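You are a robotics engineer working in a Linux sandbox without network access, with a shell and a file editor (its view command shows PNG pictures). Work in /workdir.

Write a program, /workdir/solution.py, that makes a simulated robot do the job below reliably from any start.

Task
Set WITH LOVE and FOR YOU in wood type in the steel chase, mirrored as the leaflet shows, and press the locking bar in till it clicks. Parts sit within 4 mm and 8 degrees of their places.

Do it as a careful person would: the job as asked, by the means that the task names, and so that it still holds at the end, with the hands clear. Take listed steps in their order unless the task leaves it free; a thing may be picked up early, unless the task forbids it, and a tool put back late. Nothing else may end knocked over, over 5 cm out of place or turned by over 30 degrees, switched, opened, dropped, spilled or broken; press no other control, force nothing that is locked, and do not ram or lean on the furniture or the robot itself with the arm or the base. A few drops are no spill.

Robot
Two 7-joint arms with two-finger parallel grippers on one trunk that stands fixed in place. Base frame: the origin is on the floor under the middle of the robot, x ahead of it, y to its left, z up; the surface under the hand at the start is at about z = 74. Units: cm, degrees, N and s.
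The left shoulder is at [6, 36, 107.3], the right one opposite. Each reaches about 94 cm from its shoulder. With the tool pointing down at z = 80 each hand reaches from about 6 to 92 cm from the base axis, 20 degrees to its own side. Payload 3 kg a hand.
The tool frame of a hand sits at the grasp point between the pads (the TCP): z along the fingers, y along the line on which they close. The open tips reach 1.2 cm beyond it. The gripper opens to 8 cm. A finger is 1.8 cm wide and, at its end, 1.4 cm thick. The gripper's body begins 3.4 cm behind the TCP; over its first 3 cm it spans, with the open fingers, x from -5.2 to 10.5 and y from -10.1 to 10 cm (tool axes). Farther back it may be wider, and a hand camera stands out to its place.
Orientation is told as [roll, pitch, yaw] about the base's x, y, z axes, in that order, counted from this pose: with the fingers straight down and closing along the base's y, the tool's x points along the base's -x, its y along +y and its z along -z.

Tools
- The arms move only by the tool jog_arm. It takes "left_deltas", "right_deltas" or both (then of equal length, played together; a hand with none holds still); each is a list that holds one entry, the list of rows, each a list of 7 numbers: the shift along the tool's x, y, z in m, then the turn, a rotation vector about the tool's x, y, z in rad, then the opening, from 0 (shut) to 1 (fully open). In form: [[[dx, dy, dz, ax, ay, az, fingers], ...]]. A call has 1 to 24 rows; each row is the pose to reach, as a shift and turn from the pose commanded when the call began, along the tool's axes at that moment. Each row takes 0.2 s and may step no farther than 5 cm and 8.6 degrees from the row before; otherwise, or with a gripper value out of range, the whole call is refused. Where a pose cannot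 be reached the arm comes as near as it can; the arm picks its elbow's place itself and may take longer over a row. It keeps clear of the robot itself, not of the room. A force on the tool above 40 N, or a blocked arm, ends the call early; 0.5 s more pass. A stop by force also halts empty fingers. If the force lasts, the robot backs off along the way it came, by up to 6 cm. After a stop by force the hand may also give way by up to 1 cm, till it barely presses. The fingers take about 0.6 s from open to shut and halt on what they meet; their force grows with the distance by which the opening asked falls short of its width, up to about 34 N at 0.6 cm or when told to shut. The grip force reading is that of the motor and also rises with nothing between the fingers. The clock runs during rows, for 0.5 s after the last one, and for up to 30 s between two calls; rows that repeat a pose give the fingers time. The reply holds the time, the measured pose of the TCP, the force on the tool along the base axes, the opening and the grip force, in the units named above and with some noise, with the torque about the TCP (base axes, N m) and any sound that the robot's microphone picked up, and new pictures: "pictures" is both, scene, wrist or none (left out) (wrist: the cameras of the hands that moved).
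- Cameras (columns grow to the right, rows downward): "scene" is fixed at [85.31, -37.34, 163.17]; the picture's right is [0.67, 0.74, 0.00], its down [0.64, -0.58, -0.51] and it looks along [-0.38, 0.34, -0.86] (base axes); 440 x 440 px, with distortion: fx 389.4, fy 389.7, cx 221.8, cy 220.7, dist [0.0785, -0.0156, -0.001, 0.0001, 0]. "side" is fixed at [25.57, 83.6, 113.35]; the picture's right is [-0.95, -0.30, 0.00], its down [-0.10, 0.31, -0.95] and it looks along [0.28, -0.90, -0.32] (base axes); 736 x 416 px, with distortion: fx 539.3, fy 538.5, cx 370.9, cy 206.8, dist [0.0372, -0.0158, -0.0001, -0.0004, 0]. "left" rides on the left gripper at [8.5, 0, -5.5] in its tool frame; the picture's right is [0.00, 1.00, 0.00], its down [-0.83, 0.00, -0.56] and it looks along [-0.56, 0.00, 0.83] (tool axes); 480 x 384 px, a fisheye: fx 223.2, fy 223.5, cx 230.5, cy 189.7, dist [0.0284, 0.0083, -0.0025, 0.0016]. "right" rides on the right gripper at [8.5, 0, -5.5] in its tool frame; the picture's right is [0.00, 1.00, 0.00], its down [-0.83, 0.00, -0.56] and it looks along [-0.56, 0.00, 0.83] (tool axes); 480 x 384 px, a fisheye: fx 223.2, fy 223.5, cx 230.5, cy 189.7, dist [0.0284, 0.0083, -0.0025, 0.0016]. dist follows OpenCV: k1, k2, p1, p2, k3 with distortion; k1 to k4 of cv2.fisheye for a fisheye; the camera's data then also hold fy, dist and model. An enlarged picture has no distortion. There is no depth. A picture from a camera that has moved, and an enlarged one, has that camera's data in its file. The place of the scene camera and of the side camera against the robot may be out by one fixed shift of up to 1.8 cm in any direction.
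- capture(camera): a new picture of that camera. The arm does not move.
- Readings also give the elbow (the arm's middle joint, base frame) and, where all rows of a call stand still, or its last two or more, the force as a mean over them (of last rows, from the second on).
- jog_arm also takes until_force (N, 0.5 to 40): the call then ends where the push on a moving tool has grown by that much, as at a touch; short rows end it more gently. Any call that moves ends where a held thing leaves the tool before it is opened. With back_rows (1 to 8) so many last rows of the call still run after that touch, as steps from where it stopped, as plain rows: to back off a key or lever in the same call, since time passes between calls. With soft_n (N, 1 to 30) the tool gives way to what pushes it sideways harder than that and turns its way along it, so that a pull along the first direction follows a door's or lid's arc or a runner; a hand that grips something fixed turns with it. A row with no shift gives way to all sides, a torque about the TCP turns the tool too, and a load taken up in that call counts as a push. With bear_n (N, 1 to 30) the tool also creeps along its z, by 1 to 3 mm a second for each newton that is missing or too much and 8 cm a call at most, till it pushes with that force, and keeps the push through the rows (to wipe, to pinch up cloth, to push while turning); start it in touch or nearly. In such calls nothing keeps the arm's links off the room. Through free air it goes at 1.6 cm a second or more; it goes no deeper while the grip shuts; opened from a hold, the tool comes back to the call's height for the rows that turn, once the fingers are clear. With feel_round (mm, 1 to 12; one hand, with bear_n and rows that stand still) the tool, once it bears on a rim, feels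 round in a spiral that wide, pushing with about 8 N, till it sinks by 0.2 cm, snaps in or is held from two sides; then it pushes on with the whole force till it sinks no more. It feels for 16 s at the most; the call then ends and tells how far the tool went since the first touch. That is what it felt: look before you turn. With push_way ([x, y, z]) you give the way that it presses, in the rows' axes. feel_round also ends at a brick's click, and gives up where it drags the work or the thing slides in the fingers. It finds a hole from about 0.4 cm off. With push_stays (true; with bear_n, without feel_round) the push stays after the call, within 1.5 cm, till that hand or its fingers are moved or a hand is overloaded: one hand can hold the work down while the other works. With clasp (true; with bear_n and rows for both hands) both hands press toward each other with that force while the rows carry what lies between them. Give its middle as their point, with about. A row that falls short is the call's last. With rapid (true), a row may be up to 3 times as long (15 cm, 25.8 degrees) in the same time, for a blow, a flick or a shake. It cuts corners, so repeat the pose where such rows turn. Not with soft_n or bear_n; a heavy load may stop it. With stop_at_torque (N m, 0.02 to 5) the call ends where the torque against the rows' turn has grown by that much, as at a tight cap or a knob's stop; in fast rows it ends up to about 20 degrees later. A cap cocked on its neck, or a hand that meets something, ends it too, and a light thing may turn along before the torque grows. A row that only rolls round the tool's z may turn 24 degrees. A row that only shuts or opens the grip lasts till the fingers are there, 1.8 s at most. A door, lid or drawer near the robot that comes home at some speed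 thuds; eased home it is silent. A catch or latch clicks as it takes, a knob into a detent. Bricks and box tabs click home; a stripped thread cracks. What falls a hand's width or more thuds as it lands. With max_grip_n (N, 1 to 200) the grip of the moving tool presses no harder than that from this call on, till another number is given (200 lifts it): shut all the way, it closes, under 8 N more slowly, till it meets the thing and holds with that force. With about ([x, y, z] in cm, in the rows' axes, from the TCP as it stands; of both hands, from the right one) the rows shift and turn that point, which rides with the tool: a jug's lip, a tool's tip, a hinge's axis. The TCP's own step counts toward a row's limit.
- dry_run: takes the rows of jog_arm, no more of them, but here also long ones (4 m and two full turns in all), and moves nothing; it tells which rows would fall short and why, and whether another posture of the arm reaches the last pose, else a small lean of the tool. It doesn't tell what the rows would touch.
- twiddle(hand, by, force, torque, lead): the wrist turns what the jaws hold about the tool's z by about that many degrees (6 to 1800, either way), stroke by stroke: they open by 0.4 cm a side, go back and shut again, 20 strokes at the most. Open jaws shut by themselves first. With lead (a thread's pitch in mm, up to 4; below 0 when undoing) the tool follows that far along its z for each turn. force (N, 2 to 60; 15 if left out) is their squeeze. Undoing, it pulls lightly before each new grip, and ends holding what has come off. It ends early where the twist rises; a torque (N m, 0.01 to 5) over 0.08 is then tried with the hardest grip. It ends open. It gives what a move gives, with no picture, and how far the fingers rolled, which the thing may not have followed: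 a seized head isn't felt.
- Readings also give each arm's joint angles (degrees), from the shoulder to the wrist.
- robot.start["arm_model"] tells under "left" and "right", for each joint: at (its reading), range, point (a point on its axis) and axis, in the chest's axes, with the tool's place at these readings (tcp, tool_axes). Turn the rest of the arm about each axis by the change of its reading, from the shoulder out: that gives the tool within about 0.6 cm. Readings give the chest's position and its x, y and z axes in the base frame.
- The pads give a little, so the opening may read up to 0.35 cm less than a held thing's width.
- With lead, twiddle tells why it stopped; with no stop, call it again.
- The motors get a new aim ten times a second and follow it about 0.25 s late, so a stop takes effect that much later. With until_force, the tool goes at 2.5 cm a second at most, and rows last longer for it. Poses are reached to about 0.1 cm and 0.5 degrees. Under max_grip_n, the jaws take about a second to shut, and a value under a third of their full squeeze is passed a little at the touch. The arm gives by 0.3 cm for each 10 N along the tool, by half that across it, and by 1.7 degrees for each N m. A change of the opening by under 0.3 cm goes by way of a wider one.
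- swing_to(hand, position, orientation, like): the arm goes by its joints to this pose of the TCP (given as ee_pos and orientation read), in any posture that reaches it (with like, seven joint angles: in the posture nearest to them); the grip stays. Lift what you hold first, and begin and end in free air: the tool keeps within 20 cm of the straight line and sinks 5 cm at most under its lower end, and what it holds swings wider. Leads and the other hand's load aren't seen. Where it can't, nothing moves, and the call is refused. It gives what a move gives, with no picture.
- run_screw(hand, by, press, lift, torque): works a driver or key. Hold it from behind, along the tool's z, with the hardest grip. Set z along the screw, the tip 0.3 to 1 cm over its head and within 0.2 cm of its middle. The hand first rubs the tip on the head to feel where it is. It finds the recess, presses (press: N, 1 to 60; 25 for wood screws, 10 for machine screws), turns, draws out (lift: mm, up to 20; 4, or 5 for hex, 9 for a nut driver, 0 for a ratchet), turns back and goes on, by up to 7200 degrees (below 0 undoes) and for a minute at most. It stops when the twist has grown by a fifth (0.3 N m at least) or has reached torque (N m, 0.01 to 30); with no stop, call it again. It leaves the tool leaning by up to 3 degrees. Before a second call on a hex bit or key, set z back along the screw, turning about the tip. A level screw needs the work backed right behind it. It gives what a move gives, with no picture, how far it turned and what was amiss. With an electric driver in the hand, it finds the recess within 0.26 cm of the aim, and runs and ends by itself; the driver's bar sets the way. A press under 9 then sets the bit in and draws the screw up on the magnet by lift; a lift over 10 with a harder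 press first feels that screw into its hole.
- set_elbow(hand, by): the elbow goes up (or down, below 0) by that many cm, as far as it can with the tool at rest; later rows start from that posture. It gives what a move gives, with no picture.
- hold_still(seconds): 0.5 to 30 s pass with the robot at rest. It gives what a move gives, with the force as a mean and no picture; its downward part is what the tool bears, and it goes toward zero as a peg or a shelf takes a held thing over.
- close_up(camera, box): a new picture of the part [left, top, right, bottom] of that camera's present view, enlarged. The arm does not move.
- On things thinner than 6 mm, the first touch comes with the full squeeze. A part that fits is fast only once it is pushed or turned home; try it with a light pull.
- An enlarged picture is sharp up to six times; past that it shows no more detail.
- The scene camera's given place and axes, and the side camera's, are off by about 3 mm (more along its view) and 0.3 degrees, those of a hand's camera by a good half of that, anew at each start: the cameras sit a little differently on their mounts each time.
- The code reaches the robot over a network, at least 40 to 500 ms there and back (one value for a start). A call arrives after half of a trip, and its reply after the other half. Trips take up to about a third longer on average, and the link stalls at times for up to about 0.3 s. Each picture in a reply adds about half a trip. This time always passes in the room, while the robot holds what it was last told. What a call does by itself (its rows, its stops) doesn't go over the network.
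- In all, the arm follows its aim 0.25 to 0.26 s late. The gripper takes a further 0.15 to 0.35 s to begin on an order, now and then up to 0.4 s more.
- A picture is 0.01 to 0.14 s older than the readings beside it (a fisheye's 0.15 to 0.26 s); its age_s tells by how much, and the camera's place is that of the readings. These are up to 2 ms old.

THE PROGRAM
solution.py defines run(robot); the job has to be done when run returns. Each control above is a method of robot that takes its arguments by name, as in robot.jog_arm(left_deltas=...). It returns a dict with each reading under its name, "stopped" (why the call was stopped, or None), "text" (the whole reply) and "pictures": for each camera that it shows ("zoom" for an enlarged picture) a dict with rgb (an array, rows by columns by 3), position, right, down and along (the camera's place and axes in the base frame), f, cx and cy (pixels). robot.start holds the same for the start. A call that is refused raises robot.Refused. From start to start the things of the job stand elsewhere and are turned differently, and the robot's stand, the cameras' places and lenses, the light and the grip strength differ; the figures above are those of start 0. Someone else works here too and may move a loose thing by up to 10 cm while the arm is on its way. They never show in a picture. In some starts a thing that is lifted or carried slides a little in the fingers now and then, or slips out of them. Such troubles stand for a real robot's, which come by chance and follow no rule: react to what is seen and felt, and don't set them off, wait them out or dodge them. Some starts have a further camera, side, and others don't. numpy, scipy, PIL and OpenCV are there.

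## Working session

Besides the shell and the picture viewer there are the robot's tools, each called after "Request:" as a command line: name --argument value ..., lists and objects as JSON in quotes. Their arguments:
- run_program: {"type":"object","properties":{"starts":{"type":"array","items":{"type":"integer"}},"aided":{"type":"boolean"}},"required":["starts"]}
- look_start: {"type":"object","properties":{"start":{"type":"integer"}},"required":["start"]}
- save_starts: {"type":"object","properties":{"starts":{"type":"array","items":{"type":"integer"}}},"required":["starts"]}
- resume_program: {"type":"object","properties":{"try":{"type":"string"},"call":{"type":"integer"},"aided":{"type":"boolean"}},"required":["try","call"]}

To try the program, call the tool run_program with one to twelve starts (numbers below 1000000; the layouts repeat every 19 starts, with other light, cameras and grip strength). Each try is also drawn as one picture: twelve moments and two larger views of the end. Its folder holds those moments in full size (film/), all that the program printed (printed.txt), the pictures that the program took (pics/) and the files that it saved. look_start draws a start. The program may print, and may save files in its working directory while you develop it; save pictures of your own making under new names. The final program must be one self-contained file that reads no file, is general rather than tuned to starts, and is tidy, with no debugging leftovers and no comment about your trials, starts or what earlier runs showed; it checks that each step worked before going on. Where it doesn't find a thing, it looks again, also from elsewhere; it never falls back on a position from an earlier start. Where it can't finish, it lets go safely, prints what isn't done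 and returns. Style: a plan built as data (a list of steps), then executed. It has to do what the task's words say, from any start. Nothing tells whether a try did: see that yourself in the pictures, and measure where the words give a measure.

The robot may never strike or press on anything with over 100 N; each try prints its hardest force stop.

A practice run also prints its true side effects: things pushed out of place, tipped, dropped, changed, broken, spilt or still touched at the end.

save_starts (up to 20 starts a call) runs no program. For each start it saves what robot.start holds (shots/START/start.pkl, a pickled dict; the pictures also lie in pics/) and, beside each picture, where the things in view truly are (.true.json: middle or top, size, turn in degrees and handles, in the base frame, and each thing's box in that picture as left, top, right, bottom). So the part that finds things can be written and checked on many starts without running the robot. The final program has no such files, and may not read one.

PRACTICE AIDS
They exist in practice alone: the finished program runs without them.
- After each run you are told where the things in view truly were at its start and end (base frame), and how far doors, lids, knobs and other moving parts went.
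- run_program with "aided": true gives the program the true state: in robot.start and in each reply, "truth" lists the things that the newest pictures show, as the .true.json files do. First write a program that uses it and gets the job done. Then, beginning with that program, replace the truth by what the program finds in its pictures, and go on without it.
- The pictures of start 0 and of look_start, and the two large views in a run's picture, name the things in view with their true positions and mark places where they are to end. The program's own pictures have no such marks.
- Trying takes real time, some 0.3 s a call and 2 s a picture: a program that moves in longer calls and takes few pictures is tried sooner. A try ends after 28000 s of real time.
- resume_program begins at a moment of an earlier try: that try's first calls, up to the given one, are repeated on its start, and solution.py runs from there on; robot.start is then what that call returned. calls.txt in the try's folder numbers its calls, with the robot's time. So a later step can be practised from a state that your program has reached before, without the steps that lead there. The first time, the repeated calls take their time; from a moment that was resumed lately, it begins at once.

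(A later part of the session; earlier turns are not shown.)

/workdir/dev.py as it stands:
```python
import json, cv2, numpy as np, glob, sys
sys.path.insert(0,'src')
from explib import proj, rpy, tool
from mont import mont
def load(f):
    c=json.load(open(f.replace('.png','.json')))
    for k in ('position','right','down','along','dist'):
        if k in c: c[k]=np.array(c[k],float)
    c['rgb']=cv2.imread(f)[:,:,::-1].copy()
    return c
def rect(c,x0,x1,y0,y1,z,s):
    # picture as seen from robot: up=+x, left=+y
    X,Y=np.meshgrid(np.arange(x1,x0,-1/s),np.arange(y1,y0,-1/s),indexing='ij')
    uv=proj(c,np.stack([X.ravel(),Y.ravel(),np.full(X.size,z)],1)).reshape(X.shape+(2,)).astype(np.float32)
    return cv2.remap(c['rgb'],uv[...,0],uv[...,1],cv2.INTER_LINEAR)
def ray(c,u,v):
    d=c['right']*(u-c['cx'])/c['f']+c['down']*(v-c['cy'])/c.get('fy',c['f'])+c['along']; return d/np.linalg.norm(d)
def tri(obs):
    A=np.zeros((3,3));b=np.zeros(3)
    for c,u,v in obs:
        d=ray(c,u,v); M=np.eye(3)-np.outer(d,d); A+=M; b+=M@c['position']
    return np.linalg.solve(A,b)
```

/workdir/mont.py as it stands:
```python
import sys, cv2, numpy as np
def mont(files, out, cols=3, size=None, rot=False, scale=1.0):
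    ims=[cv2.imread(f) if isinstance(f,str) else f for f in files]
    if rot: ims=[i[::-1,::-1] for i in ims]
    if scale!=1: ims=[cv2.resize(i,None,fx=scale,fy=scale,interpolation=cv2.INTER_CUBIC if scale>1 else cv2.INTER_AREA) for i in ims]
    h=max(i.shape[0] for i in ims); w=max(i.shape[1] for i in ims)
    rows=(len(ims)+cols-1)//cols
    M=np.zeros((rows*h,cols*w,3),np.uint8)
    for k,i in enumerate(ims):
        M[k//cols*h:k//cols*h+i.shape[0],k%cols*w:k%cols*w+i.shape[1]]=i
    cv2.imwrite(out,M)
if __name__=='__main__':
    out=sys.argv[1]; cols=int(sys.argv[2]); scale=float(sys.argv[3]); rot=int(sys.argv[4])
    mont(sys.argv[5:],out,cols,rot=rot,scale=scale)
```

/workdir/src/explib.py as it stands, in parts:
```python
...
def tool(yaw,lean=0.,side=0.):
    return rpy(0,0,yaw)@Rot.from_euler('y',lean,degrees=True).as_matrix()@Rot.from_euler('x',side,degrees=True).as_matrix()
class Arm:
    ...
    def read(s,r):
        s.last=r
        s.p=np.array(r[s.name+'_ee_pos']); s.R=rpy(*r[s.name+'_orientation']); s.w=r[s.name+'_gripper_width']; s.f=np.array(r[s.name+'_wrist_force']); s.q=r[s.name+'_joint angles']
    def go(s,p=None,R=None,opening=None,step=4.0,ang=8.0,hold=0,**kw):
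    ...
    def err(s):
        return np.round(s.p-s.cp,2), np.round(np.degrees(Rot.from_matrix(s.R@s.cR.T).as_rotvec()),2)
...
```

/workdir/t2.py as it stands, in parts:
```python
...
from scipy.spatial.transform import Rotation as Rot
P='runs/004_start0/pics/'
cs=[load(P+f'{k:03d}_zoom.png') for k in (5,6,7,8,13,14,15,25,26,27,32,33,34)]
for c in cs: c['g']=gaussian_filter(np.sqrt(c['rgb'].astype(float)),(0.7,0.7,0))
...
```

Request:
run_program --starts '[0]'

```text
start 0: the program ran to its end; ended at 47 s after 47 calls; force stops 0; side effects: none; picture: runs/006_start0/film.png
truly, at the start (base frame, cm): spacing bar middle [52.9, 0.5, 75.5], turned -89.0 degrees; letter w block middle [58.0, 15.4, 76.1], turned -18.0 degrees; letter i block middle [75.6, 1.1, 74.6], turned 73.0 degrees; letter t block middle [63.9, -36.3, 75.2], turned 170.0 degrees; letter h block middle [43.9, 12.5, 75.6], turned 82.0 degrees; space block middle [64.5, -32.9, 74.7], turned -151.0 degrees; letter l block middle [45.6, -15.3, 76.1], turned 113.0 degrees; letter o block middle [51.9, 36.2, 75.2], turned -180.0 degrees; letter v block middle [53.3, -32.3, 75.2], turned 10.0 degrees; letter e block middle [41.8, -2.9, 75.2], turned -118.0 degrees; heart block middle [69.9, -21.0, 76.1], turned -51.0 degrees; letter f block middle [41.5, -10.6, 75.2], turned 56.0 degrees; letter o block middle [61.5, 26.7, 76.1], turned 82.0 degrees; letter r block middle [43.2, 24.6, 75.2], turned -40.0 degrees; space block middle [75.7, -1.7, 75.0], turned 177.0 degrees; letter y block middle [41.7, 7.0, 75.2], turned -62.0 degrees
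truly, at the end (base frame, cm): spacing bar middle [62.3, 0.5, 75.8], turned -90.0 degrees; letter w block middle [58.0, 15.4, 76.1], turned -18.0 degrees; letter i block middle [75.6, 1.1, 74.6], turned 73.0 degrees; letter t block middle [63.9, -36.3, 75.2], turned 170.0 degrees; letter h block middle [43.9, 12.5, 75.6], turned 82.0 degrees; space block middle [64.5, -32.9, 74.7], turned -151.0 degrees; letter l block middle [45.6, -15.3, 76.1], turned 113.0 degrees; letter o block middle [51.9, 36.2, 75.2], turned -180.0 degrees; letter v block middle [53.3, -32.3, 75.2], turned 10.0 degrees; letter e block middle [41.8, -2.9, 75.2], turned -118.0 degrees; heart block middle [69.9, -21.0, 76.1], turned -51.0 degrees; letter f block middle [41.5, -10.6, 75.2], turned 56.0 degrees; letter o block middle [61.5, 26.7, 76.1], turned 82.0 degrees; letter r block middle [43.2, 24.6, 75.2], turned -40.0 degrees; space block middle [75.7, -1.7, 75.0], turned 177.0 degrees; letter y block middle [41.7, 7.0, 75.2], turned -62.0 degrees
1, 0.01] 1.51 33.9
over 32.5 [62.31  0.56 78.5 ] [0.2, 0.0, 90.2] [0.03 0.03 0.  ] [-0.   0.2  0.2] [-0.6 -0.4  0.3] [0.01, -0.04, 0.02] 1.51 34.2
still 33.7 [62.29  0.56 78.52] [0.1, 0.1, 90.2] [0.01 0.03 0.02] [-0.1  0.1  0.2] [-0.2  0.6  0.3] [-0.02, 0.02, -0.02] 1.51 33.4
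nudge 35.9 [62.41  0.48 78.53] [0.2, 0.1, 90.2] [ 0.08 -0.05  0.03] [-0.1  0.2  0.2] [ 0.1  0.  -0.4] [-0.05, 0.0, -0.03] 1.51 34.4
nudge 36.8 [62.39  0.49 78.52] [0.1, 0.1, 90.2] [ 0.01 -0.04  0.02] [-0.1  0.1  0.2] [ 1.  -0.7  0. ] [-0.01, -0.02, 0.0] 1.51 34.2
nudge 37.8 [62.31  0.56 78.51] [0.1, 0.1, 90.3] [0.03 0.03 0.01] [-0.1  0.1  0.3] [ 0.8  0.  -0.6] [0.0, 0.01, 0.0] 1.51 34.0
nudge 38.7 [62.32  0.55 78.51] [0.1, 0.1, 90.2] [ 0.04 -0.03  0.01] [-0.1  0.1  0.2] [-0.6 -0.2 -0.1] [0.0, 0.0, -0.02] 1.51 34.1
nudge 39.6 [62.32  0.55 78.5 ] [0.1, 0.1, 90.2] [0.04 0.02 0.  ] [-0.1  0.1  0.2] [ 1.2  0.3 -0.3] [0.01, -0.04, -0.03] 1.51 34.2
pre 40.5 [62.29  0.55 78.11] [0.2, 0.1, 90.2] [0.01 0.02 0.01] [-0.1  0.2  0.2] [ 0.5  0.  -0.5] [0.0, 0.0, 0.0] 1.51 34.0
STOP stopped in row 10 (right hand): the force on the tool changed by as much as was asked; the commanded pose now lies on the row's line, as far along as the tool got
touch 43.2 [62.31  0.59 76.91] [0.0, 0.0, 90.1] [0. 0. 0.] [0. 0. 0.] [ 1.   0.7 -0.3] [0.0, 0.01, 0.05] 1.51 34.5
t: 43.2
left_ee_pos: [44.99, 47.83, 104.99]
left_orientation: [0.0, 0.0, 0.0]
left_wrist_force: [-1.4, -0.5, -0.1]
left_torque: [0.01, 0.02, 0.0]
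left_gripper_width: 7.99
left_gripper_force: 0.1
left_joint angles: [-5.6, -23.4, -10.8, 145.9, -5.1, 57.3, -12.8]
left_elbow: [1.07, 37.15, 139.26]
right_ee_pos: [62.31, 0.59, 76.91]
right_orientation: [0.0, 0.0, 90.1]
right_wrist_force: [1.0, 0.7, -0.3]
right_torque: [0.0, 0.01, 0.05]
right_gripper_width: 1.51
right_gripper_force: 34.5
right_joint angles: [16.5, 48.4, 18.2, 95.8, -21.6, 39.3, -44.3]
right_elbow: [33.08, -25.27, 122.35]
right joints allow a turn about the tool's z of: [200.0, -180.0]
chest position: [0.02, -0.0, 107.29]
chest axes: [[1.0, 0.0, -0.0001], [0.0, 1.0, 0.0], [0.0001, 0.0, 1.0]]
stopped in row 10 (right hand): the force on the tool changed by as much as was asked; the commanded pose now lies on the row's line, as far along as the tool got
open 45.2 [62.31  0.59 76.96] [0.0, 0.0, 90.1] [0.   0.   0.05] [0. 0. 0.] [-0.3  0.2  0.2] [-0.02, 0.0, 0.02] 2.52 0.2
up 46.4 [62.22  0.32 82.76] [0.0, 0.0, 90.1] [-0.09 -0.27 -0.15] [0. 0. 0.] [-0.3  0.  -0.1] [0.02, -0.01, -0.03] 2.52 0.0
```

```bash
cd /workdir; cat runs/006_start0/printed.txt; ls runs/006_start0/pics | grep png | tr '\n' ' '
```

```text
view 4.6 [62.   -8.1  84.77] [0.0, 0.0, 0.0] [ 0.   -0.1  -0.23] [0. 0. 0.] [ 0.2  0.3 -0.5] [0.0, 0.03, -0.01] 8.02 0.0
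view 7.0 [62.1   8.99 84.93] [0.0, 0.0, 0.0] [ 0.1  -0.01 -0.07] [0. 0. 0.] [-0.2 -0.1 -0.1] [0.0, 0.01, -0.02] 8.02 0.0
view 9.2 [50.09 -0.24 88.04] [0.2, -14.8, -0.1] [ 0.09 -0.24  0.04] [ 0.19  0.2  -0.05] [-0.2 -0.1 -0.7] [0.01, 0.02, 0.0] 8.02 0.2
view 13.7 [63.   -1.04 83.96] [0.1, 0.2, 90.1] [ 0.   -0.04 -0.04] [-0.2  0.1  0.1] [-0.2  0.6  0. ] [-0.01, 0.0, -0.01] 8.02 0.0
view 16.5 [62.96 11.86 83.98] [-0.2, -19.8, 90.1] [-0.04 -0.14 -0.02] [-0.2  -0.19  0.03] [-0.8 -0.9 -0.1] [0.02, 0.02, -0.01] 8.02 0.0
view 18.9 [47.01  3.94 83.93] [-0.2, 0.2, 90.1] [ 0.01 -0.06 -0.07] [-0.2 -0.2  0.1] [ 0.2  0.  -0.6] [0.0, 0.02, -0.01] 8.02 0.1
view 23.2 [58.06 -3.04 90.08] [-0.1, -10.1, 170.1] [ 0.06 -0.04  0.08] [0.11 0.08 0.08] [-0.8  0.   0.1] [-0.01, -0.01, 0.04] 8.02 0.0
hover 26.8 [52.88  0.48 84.09] [-0.3, 0.0, 90.9] [ 0.03 -0.02  0.09] [ 0.01 -0.3  -0.3 ] [0.2 0.1 0. ] [0.03, 0.0, 0.0] 3.49 0.0
down 27.9 [52.94  0.57 76.21] [-0.1, 0.0, 91.1] [ 0.09  0.07 -0.14] [ 0.  -0.1 -0.1] [ 0.   0.4 -0.2] [0.01, -0.03, -0.01] 3.49 0.1
still 29.0 [52.93  0.6  76.24] [-0.2, 0.0, 91.2] [ 0.08  0.1  -0.11] [ 0.  -0.2 -0. ] [ 0.3 -0.6 -0.9] [0.0, 0.04, -0.03] 3.49 0.0
shut 30.3 [52.93  0.6  76.22] [-0.2, 0.0, 91.2] [ 0.08  0.1  -0.13] [ 0.  -0.2 -0. ] [ 0.8 -0.2  0.4] [0.02, 0.03, 0.01] 1.51 34.0
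t: 30.3
left_ee_pos: [44.98, 47.83, 104.99]
left_orientation: [0.0, 0.0, 0.0]
left_wrist_force: [-0.6, 0.1, 0.0]
left_mean force: [0.01, 0.35, -0.02]
left_torque: [0.03, -0.02, 0.04]
left_gripper_width: 7.99
left_gripper_force: 0.0
left_joint angles: [-5.6, -23.4, -10.8, 145.9, -5.1, 57.3, -12.8]
left_elbow: [1.07, 37.15, 139.26]
right_ee_pos: [52.93, 0.6, 76.22]
right_orientation: [-0.2, 0.0, 91.2]
right_wrist_force: [0.8, -0.2, 0.4]
right_mean force: [-0.09, 0.11, 0.14]
right_torque: [0.02, 0.03, 0.01]
right_gripper_width: 1.51
right_gripper_force: 34.0
right_joint angles: [18.8, 39.7, 18.1, 114.4, -24.1, 29.3, -37.0]
right_elbow: [30.03, -25.02, 126.58]
right joints allow a turn about the tool's z of: [210.0, -190.0]
chest position: [0.01, -0.0, 107.29]
chest axes: [[1.0, 0.0, 0.0], [0.0, 1.0, 0.0], [0.0, 0.0, 1.0]]
lift 31.2 [52.97  0.6  80.1 ] [-0.2, 0.0, 91.2] [0.12 0.1  0.1 ] [ 0.  -0.2 -0. ] [ 0.1 -0.2  0.5] [0.03, -0.01, 0.01] 1.51 33.9
over 32.5 [62.31  0.56 78.5 ] [0.2, 0.0, 90.2] [0.03 0.03 0.  ] [-0.   0.2  0.2] [-0.6 -0.4  0.3] [0.01, -0.04, 0.02] 1.51 34.2
still 33.7 [62.29  0.56 78.52] [0.1, 0.1, 90.2] [0.01 0.03 0.02] [-0.1  0.1  0.2] [-0.2  0.6  0.3] [-0.02, 0.02, -0.02] 1.51 33.4
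nudge 35.9 [62.41  0.48 78.53] [0.2, 0.1, 90.2] [ 0.08 -0.05  0.03] [-0.1  0.2  0.2] [ 0.1  0.  -0.4] [-0.05, 0.0, -0.03] 1.51 34.4
nudge 36.8 [62.39  0.49 78.52] [0.1, 0.1, 90.2] [ 0.01 -0.04  0.02] [-0.1  0.1  0.2] [ 1.  -0.7  0. ] [-0.01, -0.02, 0.0] 1.51 34.2
nudge 37.8 [62.31  0.56 78.51] [0.1, 0.1, 90.3] [0.03 0.03 0.01] [-0.1  0.1  0.3] [ 0.8  0.  -0.6] [0.0, 0.01, 0.0] 1.51 34.0
nudge 38.7 [62.32  0.55 78.51] [0.1, 0.1, 90.2] [ 0.04 -0.03  0.01] [-0.1  0.1  0.2] [-0.6 -0.2 -0.1] [0.0, 0.0, -0.02] 1.51 34.1
nudge 39.6 [62.32  0.55 78.5 ] [0.1, 0.1, 90.2] [0.04 0.02 0.  ] [-0.1  0.1  0.2] [ 1.2  0.3 -0.3] [0.01, -0.04, -0.03] 1.51 34.2
pre 40.5 [62.29  0.55 78.11] [0.2, 0.1, 90.2] [0.01 0.02 0.01] [-0.1  0.2  0.2] [ 0.5  0.  -0.5] [0.0, 0.0, 0.0] 1.51 34.0
STOP stopped in row 10 (right hand): the force on the tool changed by as much as was asked; the commanded pose now lies on the row's line, as far along as the tool got
touch 43.2 [62.31  0.59 76.91] [0.0, 0.0, 90.1] [0. 0. 0.] [0. 0. 0.] [ 1.   0.7 -0.3] [0.0, 0.01, 0.05] 1.51 34.5
t: 43.2
left_ee_pos: [44.99, 47.83, 104.99]
left_orientation: [0.0, 0.0, 0.0]
left_wrist_force: [-1.4, -0.5, -0.1]
left_torque: [0.01, 0.02, 0.0]
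left_gripper_width: 7.99
left_gripper_force: 0.1
left_joint angles: [-5.6, -23.4, -10.8, 145.9, -5.1, 57.3, -12.8]
left_elbow: [1.07, 37.15, 139.26]
right_ee_pos: [62.31, 0.59, 76.91]
right_orientation: [0.0, 0.0, 90.1]
right_wrist_force: [1.0, 0.7, -0.3]
right_torque: [0.0, 0.01, 0.05]
right_gripper_width: 1.51
right_gripper_force: 34.5
right_joint angles: [16.5, 48.4, 18.2, 95.8, -21.6, 39.3, -44.3]
right_elbow: [33.08, -25.27, 122.35]
right joints allow a turn about the tool's z of: [200.0, -180.0]
chest position: [0.02, -0.0, 107.29]
chest axes: [[1.0, 0.0, -0.0001], [0.0, 1.0, 0.0], [0.0001, 0.0, 1.0]]
stopped in row 10 (right hand): the force on the tool changed by as much as was asked; the commanded pose now lies on the row's line, as far along as the tool got
open 45.2 [62.31  0.59 76.96] [0.0, 0.0, 90.1] [0.   0.   0.05] [0. 0. 0.] [-0.3  0.2  0.2] [-0.02, 0.0, 0.02] 2.52 0.2
up 46.4 [62.22  0.32 82.76] [0.0, 0.0, 90.1] [-0.09 -0.27 -0.15] [0. 0. 0.] [-0.3  0.  -0.1] [0.02, -0.01, -0.03] 2.52 0.0
000_left.png 000_right.png 000_scene.png 000_side.png 003_zoom.png 006_zoom.png 008_zoom.png 009_zoom.png 010_zoom.png 013_zoom.png 014_zoom.png 015_zoom.png 017_zoom.png 020_zoom.png 021_zoom.png 022_zoom.png 024_zoom.png 025_zoom.png 026_zoom.png 036_right.png 037_zoom.png 038_zoom.png 039_zoom.png 049_zoom.png 050_zoom.png 053_zoom.png 054_zoom.png 
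```

```bash
cd /workdir; P=runs/006_start0/pics; python3 mont.py w/a.png 4 1.0 0 $P/036_right.png $P/037_zoom.png $P/038_zoom.png $P/039_zoom.png $P/049_zoom.png $P/050_zoom.png $P/053_zoom.png $P/054_zoom.png $P/003_zoom.png $P/013_zoom.png $P/020_zoom.png $P/021_zoom.png
sed -e "s#runs/004_start0#runs/006_start0#" -e "s/for k in (5,6,7,8,13,14,15,25,26,27,32,33,34)/for k in (3,6,8,9,10,13,15,14,17,20,21,22,24,25,26)/" -e "s/^p0\[17\].*/p0[17:23]=[47.19,0.5,-0.01,9.24,1.04,76.05]/" t2.py > t2b.py; python3 t2b.py
```

```text
((383.223876953125, 223.24659729003906), (323.21063232421875, 48.77766799926758), 1.1102443933486938) 47.07013610839844 -2.3289550781250004
8 1227 0.37961659710075074
6 1313 0.33643501118997937
4 1262 0.31159966680929485
2.5 1226 0.2957642662877313
2 1220 0.2840354431649997
{'x': 63.236, 'y': 0.579, 'yaw': 0.002, 'z': 76.208, 'hx': 5.609, 'hy': 10.461, 'w': 1.164, 'n0': -1.824, 'n1': -0.103, 'nd': 0.711, 'h': 0.955, 'bx': 52.838, 'by': 0.572, 'byaw': 0.018, 'bl': 9.918, 'bw': 0.79, 'bz': 76.1, 'lx': 47.238, 'ly': 0.566, 'lyaw': -0.017, 'll': 9.189, 'lw': 1.108, 'lz': 76.086}
[-0.01438994 -0.06739915  0.43122913] [0.06510725 0.1861223  0.03754286]
```

View /workdir/w/a.png

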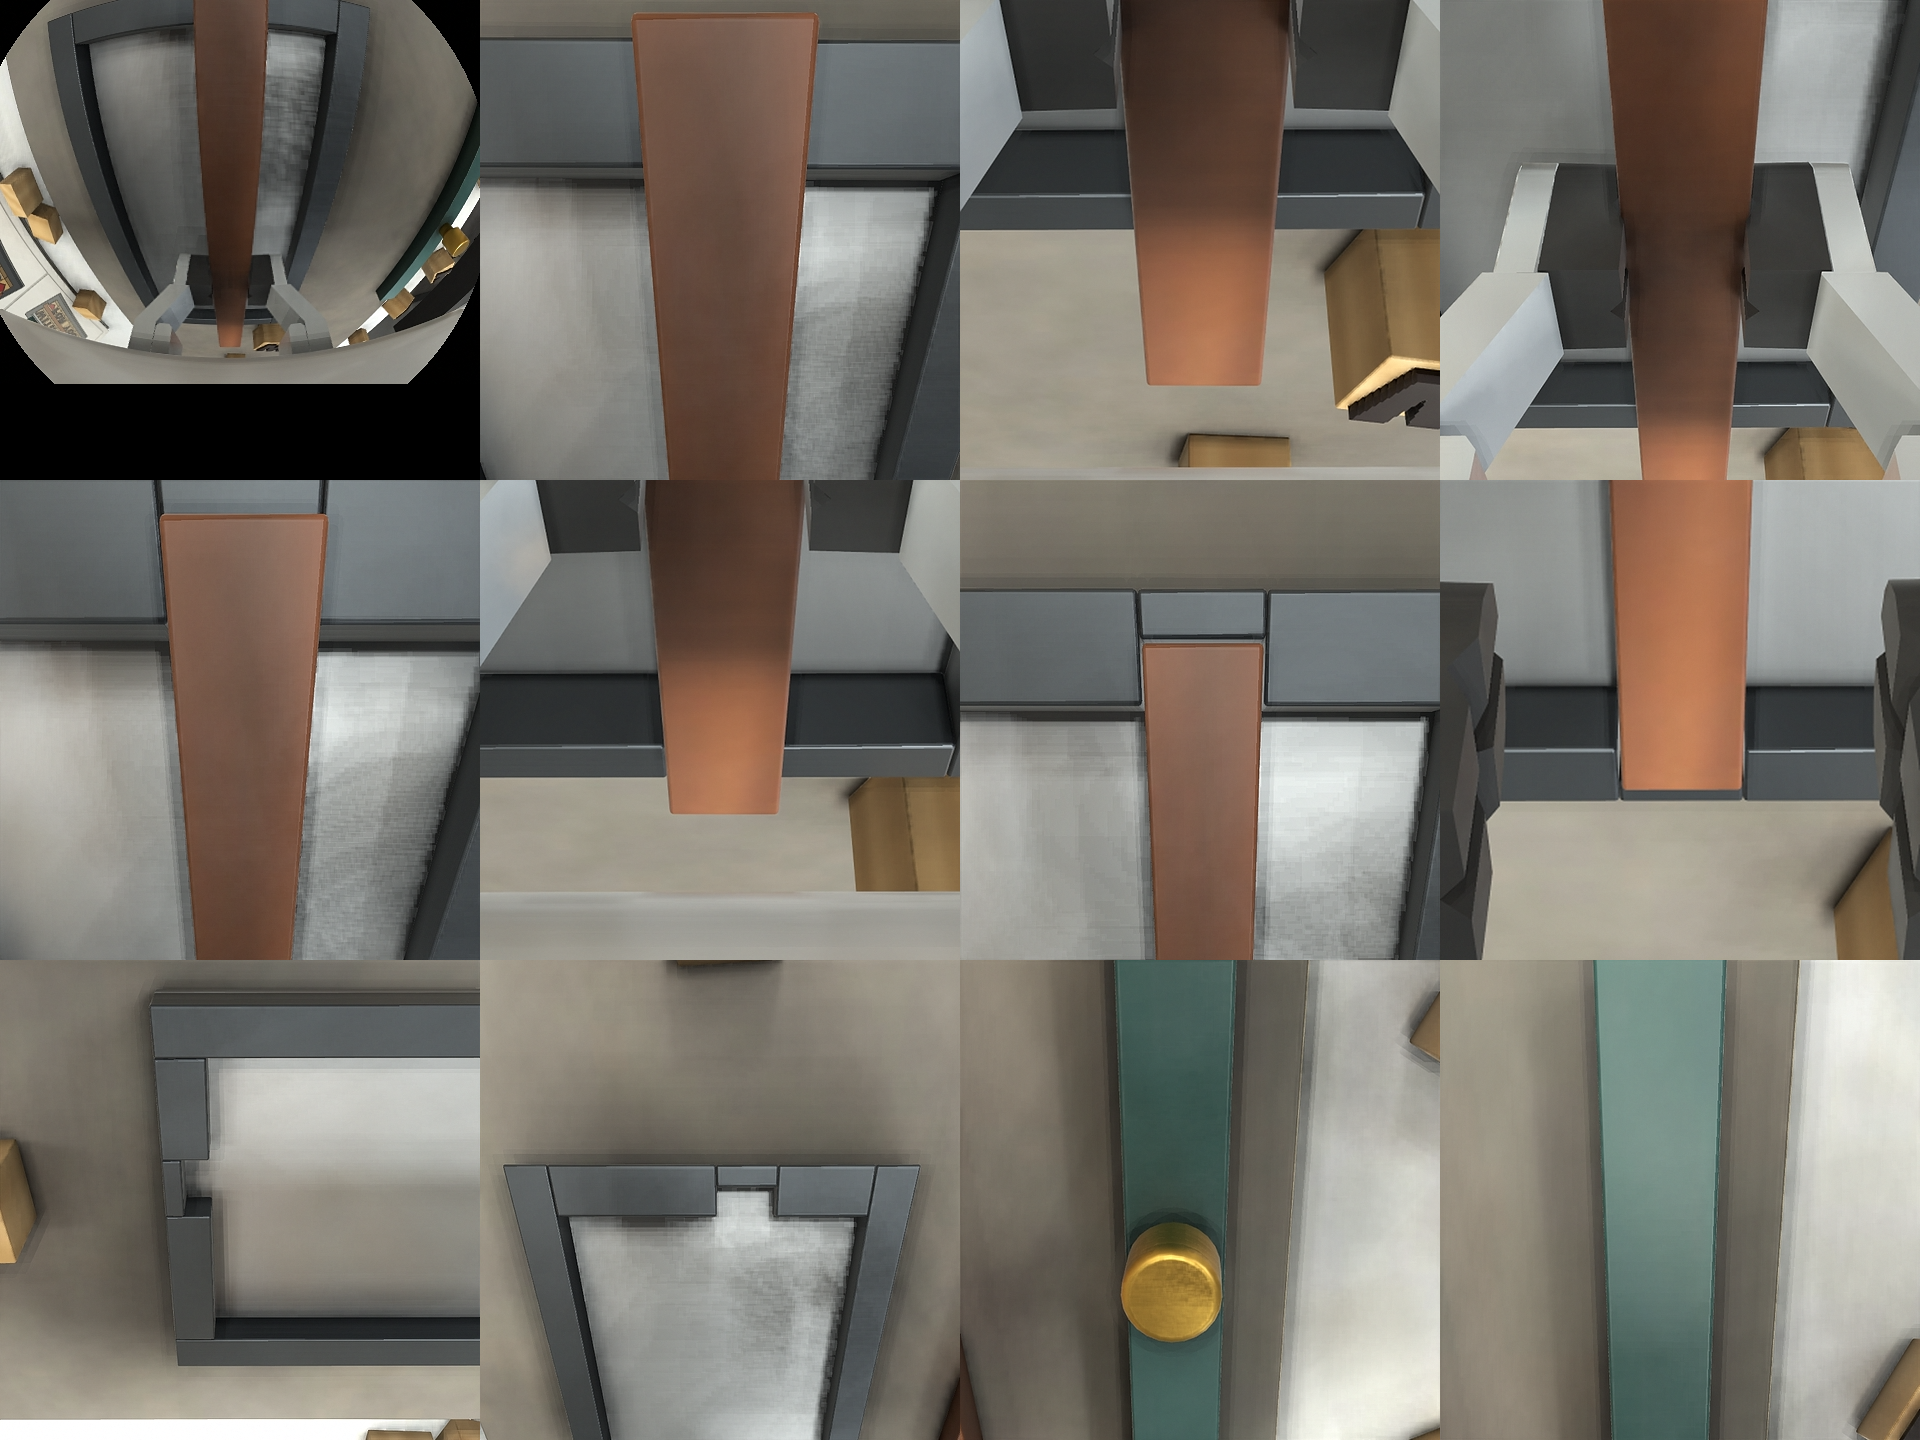

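```bash
cd /workdir; cat > t4.py <<'EOF'
from dev import *
from scipy.spatial.transform import Rotation as Rot
P='runs/006_start0/pics/'
e=np.r_[-0.01438994,-0.06739915,0.43122913,np.radians([0.06510725,0.1861223,0.03754286])]
def adj(c,e):
    B=np.stack([c['right'],c['down'],c['along']],1); B2=B@Rot.from_rotvec(e[3:6]).as_matrix()
    d=dict(c); d['position']=c['position']+B@e[:3]; d['right'],d['down'],d['along']=B2.T; return d
def show(k,x0,x1,y0,y1,z,s):
    c=adj(load(P+f'{k:03d}_zoom.png'),e); im=rect(c,x0,x1,y0,y1,z,s)[:,:,::-1].copy()
    im=np.clip(im*1.5,0,255).astype(np.uint8)
    for x in np.arange(x0,x1,.1):
        v=int(round((x1-x)*s)); big=abs(x*2-round(x*2))<.01
        cv2.line(im,(0,v),(14 if big else 6,v),(0,255,255))
        if big: cv2.putText(im,f'{x:.1f}',(16,v+4),0,.4,(0,255,255))
    for y in np.arange(y0,y1,.1):
        u=int(round((y1-y)*s)); big=abs(y*2-round(y*2))<.01
        cv2.line(im,(u,0),(u,14 if big else 6),(0,255,255))
        if big: cv2.putText(im,f'{y:.1f}',(u-12,26),0,.4,(0,255,255))
    return im
mont([show(53,60.5,64,-10.5,-7,76.2,160),show(53,60.5,64,-10.5,-7,76.4,160),show(21,45.5,49,-10,-6.5,76.1,160),show(20,45.5,49,-1.5,2,78.1,160),show(13,57,69,-11,-7,76.2,46),show(20,45.5,49,-4.5,-1,76.1,160)],'w/a.png',3)
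EOF
python3 t4.py
```

```text
(no output)
```

View /workdir/w/a.png

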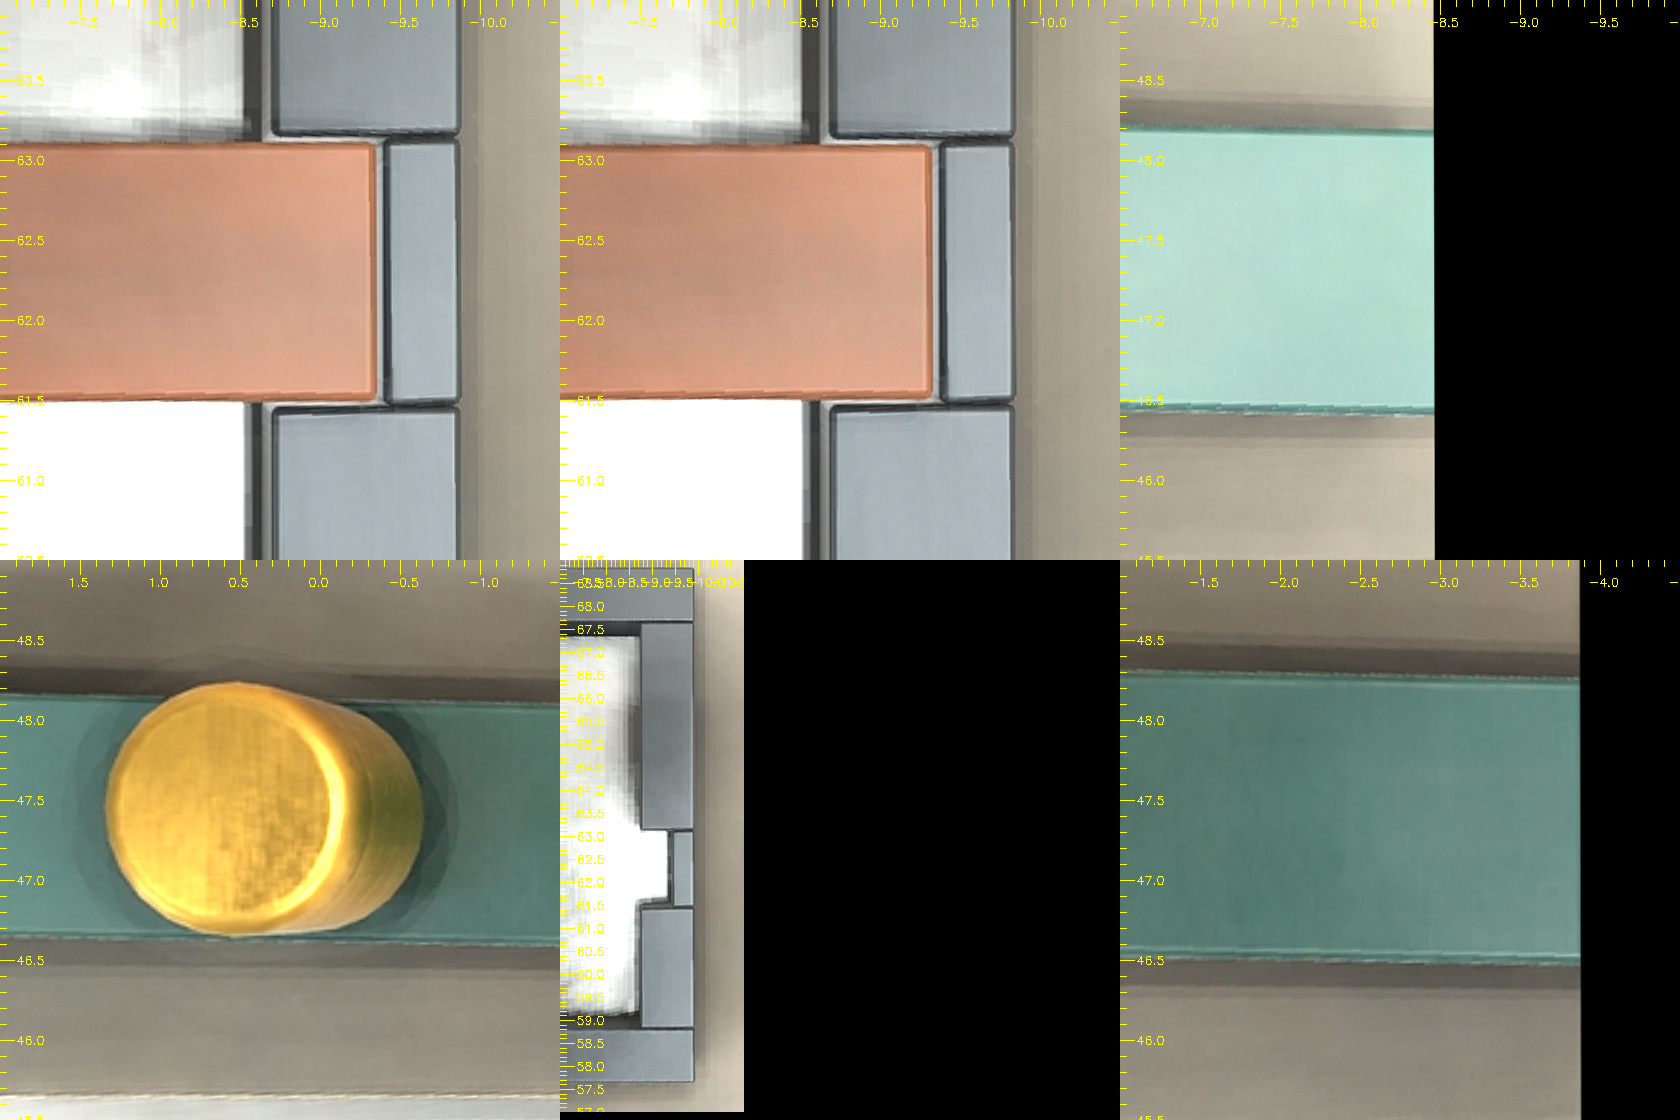

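```bash
cd /workdir; cat > src/e4.py <<'EOF'
def run(robot):
    L=Arm(robot,'left'); R=Arm(robot,'right')
    L.go([45,48,105],tool(0))
    def rep(tag,a=R): print(tag,a.last['t'],np.round(a.cp,2),a.p,*a.err(),a.q)
    R.go([62,0,84],tool(90),opening=2.5); rep('arrive')
    for k in range(3): R.go(); rep('still')
    R.read(robot.hold_still(seconds=3)); rep('hold')
    for d in ([0.03,0,0],)*6+([-0.03,0,0],)*6+([0,0.03,0],)*5+([0,-0.03,0],)*5+([0,0,-0.3],)*4+([0,0,0.3],)*2+([0.3,0,0],[-0.3,0,0],[0,0.3,0],[0,-0.3,0]):
        R.go(R.cp+d); rep(str(d))
    for a in (0.1,0.2,0.3,0.4,0.3,0.2,0.1,0):
        R.go(R=tool(90+a)); rep('yaw%.1f'%a)
    R.go(R.cp+[0,0,-2],step=0.3); rep('slow')
    R.go(R.cp+[0,0,4]); rep('fast up')
    R.go(R.cp+[0,0,-4],step=1); rep('down')
    R.go(R.cp+[0,0,-1],step=0.2,until_force=3); rep('guard')
    R.go(R.cp+[0,0,4],step=1); rep('up')
EOF
cat src/explib.py src/e4.py > solution.py
```

```text
(no output)
```

Request:
run_program --starts '[0,19]'

```text
start 0: the program ran to its end; ended at 56 s after 51 calls; force stops 0; side effects: none; picture: runs/007_start0/film.png
truly, at the start (base frame, cm): spacing bar middle [52.9, 0.5, 75.5], turned -89.0 degrees; letter w block middle [58.0, 15.4, 76.1], turned -18.0 degrees; letter i block middle [75.6, 1.1, 74.6], turned 73.0 degrees; letter t block middle [63.9, -36.3, 75.2], turned 170.0 degrees; letter h block middle [43.9, 12.5, 75.6], turned 82.0 degrees; space block middle [64.5, -32.9, 74.7], turned -151.0 degrees; letter l block middle [45.6, -15.3, 76.1], turned 113.0 degrees; letter o block middle [51.9, 36.2, 75.2], turned -180.0 degrees; letter v block middle [53.3, -32.3, 75.2], turned 10.0 degrees; letter e block middle [41.8, -2.9, 75.2], turned -118.0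 degrees; heart block middle [69.9, -21.0, 76.1], turned -51.0 degrees; letter f block middle [41.5, -10.6, 75.2], turned 56.0 degrees; letter o block middle [61.5, 26.7, 76.1], turned 82.0 degrees; letter r block middle [43.2, 24.6, 75.2], turned -40.0 degrees; space block middle [75.7, -1.7, 75.0], turned 177.0 degrees; letter y block middle [41.7, 7.0, 75.2], turned -62.0 degrees
truly, at the end (base frame, cm): spacing bar middle [52.9, 0.5, 75.5], turned -89.0 degrees; letter w block middle [58.0, 15.4, 76.1], turned -18.0 degrees; letter i block middle [75.6, 1.1, 74.6], turned 73.0 degrees; letter t block middle [63.9, -36.3, 75.2], turned 170.0 degrees; letter h block middle [43.9, 12.5, 75.6], turned 82.0 degrees; space block middle [64.5, -32.9, 74.7], turned -151.0 degrees; letter l block middle [45.6, -15.3, 76.1], turned 113.0 degrees; letter o block middle [51.9, 36.2, 75.2], turned -180.0 degrees; letter v block middle [53.3, -32.3, 75.2], turned 10.0 degrees; letter e block middle [41.8, -2.9, 75.2], turned -118.0 degrees; heart block middle [69.9, -21.0, 76.1], turned -51.0 degrees; letter f block middle [41.5, -10.6, 75.2], turned 56.0 degrees; letter o block middle [61.5, 26.7, 76.1], turned 82.0 degrees; letter r block middle [43.2, 24.6, 75.2], turned -40.0 degrees; space block middle [75.7, -1.7, 75.0], turned 177.0 degrees; letter y block middle [41.7, 7.0, 75.2], turned -62.0 degrees
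0e-02  8.333e+01] [ 0.05 -0.05 -0.07] [ 0.2 -0.1 -0. ] [20.2, 39.0, 13.8, 99.9, -12.6, 42.4, -49.7]
[0.3, 0, 0] 38.3 [62.3  0.  83.4] [ 6.237e+01 -6.000e-02  8.337e+01] [ 0.07 -0.06 -0.03] [ 0.2 -0.1 -0. ] [20.1, 39.4, 13.8, 99.2, -12.6, 42.8, -49.9]
[-0.3, 0, 0] 39.2 [62.   0.  83.4] [ 6.209e+01 -7.000e-02  8.340e+01] [ 0.09 -0.07  0.  ] [ 0.2 -0.1 -0. ] [20.1, 38.9, 13.8, 99.9, -12.6, 42.5, -49.7]
[0, 0.3, 0] 40.1 [62.   0.3 83.4] [62.05  0.29 83.38] [ 0.05 -0.01 -0.02] [ 0.2 -0.1 -0. ] [20.4, 39.2, 13.8, 99.4, -12.6, 42.7, -49.5]
[0, -0.3, 0] 41.0 [62.   0.  83.4] [6.206e+01 4.000e-02 8.338e+01] [ 0.06  0.04 -0.02] [ 0.2 -0.1 -0. ] [20.2, 39.1, 13.8, 99.8, -12.6, 42.5, -49.6]
yaw0.1 41.9 [62.   0.  83.4] [6.206e+01 4.000e-02 8.337e+01] [ 0.06  0.04 -0.03] [ 0.2 -0.1 -0.1] [20.2, 39.1, 13.8, 99.8, -12.6, 42.5, -49.6]
yaw0.2 42.8 [62.   0.  83.4] [6.206e+01 4.000e-02 8.337e+01] [ 0.06  0.04 -0.03] [ 0.2 -0.1 -0.2] [20.2, 39.1, 13.8, 99.8, -12.6, 42.5, -49.6]
yaw0.3 43.7 [62.   0.  83.4] [6.206e+01 4.000e-02 8.337e+01] [ 0.06  0.04 -0.03] [ 0.2 -0.1 -0.3] [20.2, 39.1, 13.8, 99.8, -12.6, 42.5, -49.6]
yaw0.4 44.7 [62.   0.  83.4] [6.206e+01 5.000e-02 8.337e+01] [ 0.06  0.05 -0.03] [ 0.2 -0.1  0.1] [20.1, 39.1, 13.9, 99.7, -12.7, 42.5, -50.1]
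yaw0.3 45.6 [62.   0.  83.4] [6.208e+01 2.000e-02 8.347e+01] [0.08 0.02 0.07] [ 0.2 -0.1  0.2] [20.1, 39.0, 13.9, 99.8, -12.7, 42.6, -50.1]
yaw0.2 46.5 [62.   0.  83.4] [6.208e+01 2.000e-02 8.345e+01] [0.08 0.02 0.05] [ 0.2 -0.1  0.3] [20.1, 39.0, 13.9, 99.8, -12.7, 42.6, -50.1]
yaw0.1 47.4 [62.   0.  83.4] [6.208e+01 2.000e-02 8.345e+01] [0.08 0.02 0.05] [ 0.2 -0.1 -0.1] [20.2, 39.0, 13.8, 99.8, -12.6, 42.6, -49.6]
yaw0.0 48.3 [62.   0.  83.4] [6.208e+01 2.000e-02 8.346e+01] [0.08 0.02 0.06] [ 0.2 -0.1 -0. ] [20.2, 39.0, 13.8, 99.8, -12.6, 42.6, -49.6]
slow 50.4 [62.   0.  81.4] [6.199e+01 1.000e-02 8.135e+01] [-0.01  0.01 -0.05] [ 0.2 -0.1 -0. ] [20.5, 41.1, 13.3, 99.6, -13.2, 40.7, -49.2]
fast up 51.4 [62.   0.  85.4] [62.05 -0.   85.39] [ 0.05 -0.   -0.01] [ 0.1 -0.   0. ] [19.8, 37.0, 14.4, 99.9, -12.2, 44.6, -49.9]
down 52.9 [62.   0.  81.4] [6.205e+01 7.000e-02 8.138e+01] [ 0.05  0.07 -0.02] [-0.1  0.1 -0. ] [20.6, 41.3, 13.4, 99.1, -13.5, 41.3, -49.1]
guard 54.7 [62.   0.  80.4] [62.02 -0.   80.42] [ 0.02 -0.    0.02] [-0.1  0.1 -0. ] [20.7, 42.3, 13.2, 99.0, -13.8, 40.4, -49.0]
up 56.3 [62.   0.  84.4] [6.205e+01 6.000e-02 8.447e+01] [0.05 0.06 0.07] [-0.1  0.1 -0. ] [19.9, 38.1, 14.3, 99.6, -12.7, 44.0, -49.5]

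start 19: the program ran to its end; ended at 48 s after 51 calls; force stops 0; side effects: none; picture: runs/007_start19/film.png
truly, at the start (base frame, cm): spacing bar middle [52.9, 0.5, 75.5], turned -89.0 degrees; letter w block middle [58.0, 15.4, 76.1], turned -18.0 degrees; letter i block middle [75.6, 1.2, 74.6], turned 73.0 degrees; letter t block middle [63.9, -36.2, 75.2], turned 170.0 degrees; letter h block middle [43.9, 12.5, 75.6], turned 82.0 degrees; space block middle [64.5, -32.9, 74.7], turned -150.0 degrees; letter l block middle [45.6, -15.3, 76.1], turned 113.0 degrees; letter o block middle [51.9, 36.3, 75.2], turned -180.0 degrees; letter v block middle [53.3, -32.3, 75.2], turned 10.0 degrees; letter e block middle [41.8, -2.9, 75.2], turned -118.0 degrees; heart block middle [69.9, -21.0, 76.1], turned -51.0 degrees; letter f block middle [41.5, -10.6, 75.2], turned 56.0 degrees; letter o block middle [61.5, 26.7, 76.1], turned 82.0 degrees; letter r block middle [43.2, 24.6, 75.2], turned -40.0 degrees; space block middle [75.7, -1.7, 75.0], turned 177.0 degrees; letter y block middle [41.7, 7.1, 75.2], turned -62.0 degrees
truly, at the end (base frame, cm): spacing bar middle [52.9, 0.5, 75.5], turned -89.0 degrees; letter w block middle [58.0, 15.4, 76.1], turned -18.0 degrees; letter i block middle [75.6, 1.2, 74.6], turned 73.0 degrees; letter t block middle [63.9, -36.2, 75.2], turned 170.0 degrees; letter h block middle [43.9, 12.5, 75.6], turned 82.0 degrees; space block middle [64.5, -32.9, 74.7], turned -150.0 degrees; letter l block middle [45.6, -15.3, 76.1], turned 113.0 degrees; letter o block middle [51.9, 36.3, 75.2], turned -180.0 degrees; letter v block middle [53.3, -32.3, 75.2], turned 10.0 degrees; letter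 e block middle [41.8, -2.9, 75.2], turned -118.0 degrees; heart block middle [69.9, -21.0, 76.1], turned -51.0 degrees; letter f block middle [41.5, -10.6, 75.2], turned 56.0 degrees; letter o block middle [61.5, 26.7, 76.1], turned 82.0 degrees; letter r block middle [43.2, 24.6, 75.2], turned -40.0 degrees; space block middle [75.7, -1.7, 75.0], turned 177.0 degrees; letter y block middle [41.7, 7.1, 75.2], turned -62.0 degrees
 0.  83.4] [ 6.196e+01 -4.000e-02  8.342e+01] [-0.04 -0.04  0.02] [ 0.   0.  -0.2] [16.1, 39.6, 18.4, 99.7, -17.1, 43.4, -46.7]
[0.3, 0, 0] 32.8 [62.3  0.  83.4] [ 6.227e+01 -4.000e-02  8.345e+01] [-0.03 -0.04  0.05] [ 0.   0.  -0.1] [16.1, 40.1, 18.4, 99.0, -17.1, 43.8, -46.9]
[-0.3, 0, 0] 33.6 [62.   0.  83.4] [6.198e+01 7.000e-02 8.341e+01] [-0.02  0.07  0.01] [ 0.   0.  -0.1] [16.2, 39.8, 18.4, 99.5, -17.2, 43.5, -46.6]
[0, 0.3, 0] 34.3 [62.   0.3 83.4] [61.95  0.27 83.47] [-0.05 -0.03  0.07] [ 0.   0.  -0.2] [16.4, 39.9, 18.4, 99.3, -17.2, 43.6, -46.5]
[0, -0.3, 0] 35.1 [62.   0.  83.4] [ 6.200e+01 -2.000e-02  8.341e+01] [ 0.   -0.02  0.01] [ 0.   0.  -0.1] [16.1, 39.8, 18.4, 99.6, -17.1, 43.4, -46.7]
yaw0.1 35.9 [62.   0.  83.4] [62.   -0.   83.43] [ 0.   -0.    0.03] [ 0.   0.  -0.2] [16.2, 39.8, 18.4, 99.6, -17.1, 43.5, -46.7]
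yaw0.2 36.6 [62.   0.  83.4] [ 6.200e+01 -1.000e-02  8.343e+01] [ 0.   -0.01  0.03] [0.  0.  0.2] [16.1, 39.8, 18.5, 99.6, -17.2, 43.5, -47.2]
yaw0.3 37.4 [62.   0.  83.4] [61.99 -0.   83.42] [-0.01 -0.    0.02] [ 0.  0. -0.] [16.1, 39.8, 18.5, 99.6, -17.2, 43.5, -47.2]
yaw0.4 38.1 [62.   0.  83.4] [ 6.200e+01 -1.000e-02  8.342e+01] [ 0.   -0.01  0.02] [ 0.   0.  -0.1] [16.1, 39.8, 18.5, 99.6, -17.2, 43.5, -47.2]
yaw0.3 38.9 [62.   0.  83.4] [61.99 -0.   83.42] [-0.01 -0.    0.02] [0.  0.  0.1] [16.1, 39.8, 18.5, 99.6, -17.2, 43.5, -47.2]
yaw0.2 39.7 [62.   0.  83.4] [61.99 -0.   83.42] [-0.01 -0.    0.02] [0.  0.  0.2] [16.1, 39.8, 18.5, 99.6, -17.2, 43.5, -47.2]
yaw0.1 40.4 [62.   0.  83.4] [ 6.200e+01 -1.000e-02  8.342e+01] [ 0.   -0.01  0.02] [0.  0.  0.2] [16.1, 39.8, 18.5, 99.6, -17.2, 43.5, -47.2]
yaw0.0 41.2 [62.   0.  83.4] [61.99 -0.   83.42] [-0.01 -0.    0.02] [ 0.   0.  -0.2] [16.2, 39.8, 18.4, 99.6, -17.1, 43.5, -46.7]
slow 43.2 [62.   0.  81.4] [ 6.194e+01 -4.000e-02  8.138e+01] [-0.06 -0.04 -0.02] [ 0.   0.  -0.1] [16.6, 41.9, 17.7, 99.3, -17.9, 41.6, -46.2]
fast up 44.1 [62.   0.  85.4] [ 6.193e+01 -5.000e-02  8.533e+01] [-0.07 -0.05 -0.07] [ 0.   0.  -0.2] [15.7, 37.6, 19.1, 100.0, -16.5, 45.1, -47.1]
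down 45.4 [62.   0.  81.4] [6.191e+01 4.000e-02 8.139e+01] [-0.09  0.04 -0.01] [ 0.   0.  -0.1] [16.7, 41.9, 17.8, 99.3, -17.9, 41.7, -46.2]
guard 47.0 [62.   0.  80.4] [ 6.198e+01 -1.000e-02  8.033e+01] [-0.02 -0.01 -0.07] [-0.1  0.  -0.2] [16.9, 43.1, 17.4, 98.9, -18.3, 40.9, -46.0]
up 48.4 [62.   0.  84.4] [61.94 -0.14 84.4 ] [-0.06 -0.14  0.  ] [ 0.   0.  -0.2] [15.8, 38.6, 18.8, 100.0, -16.8, 44.2, -46.9]
```

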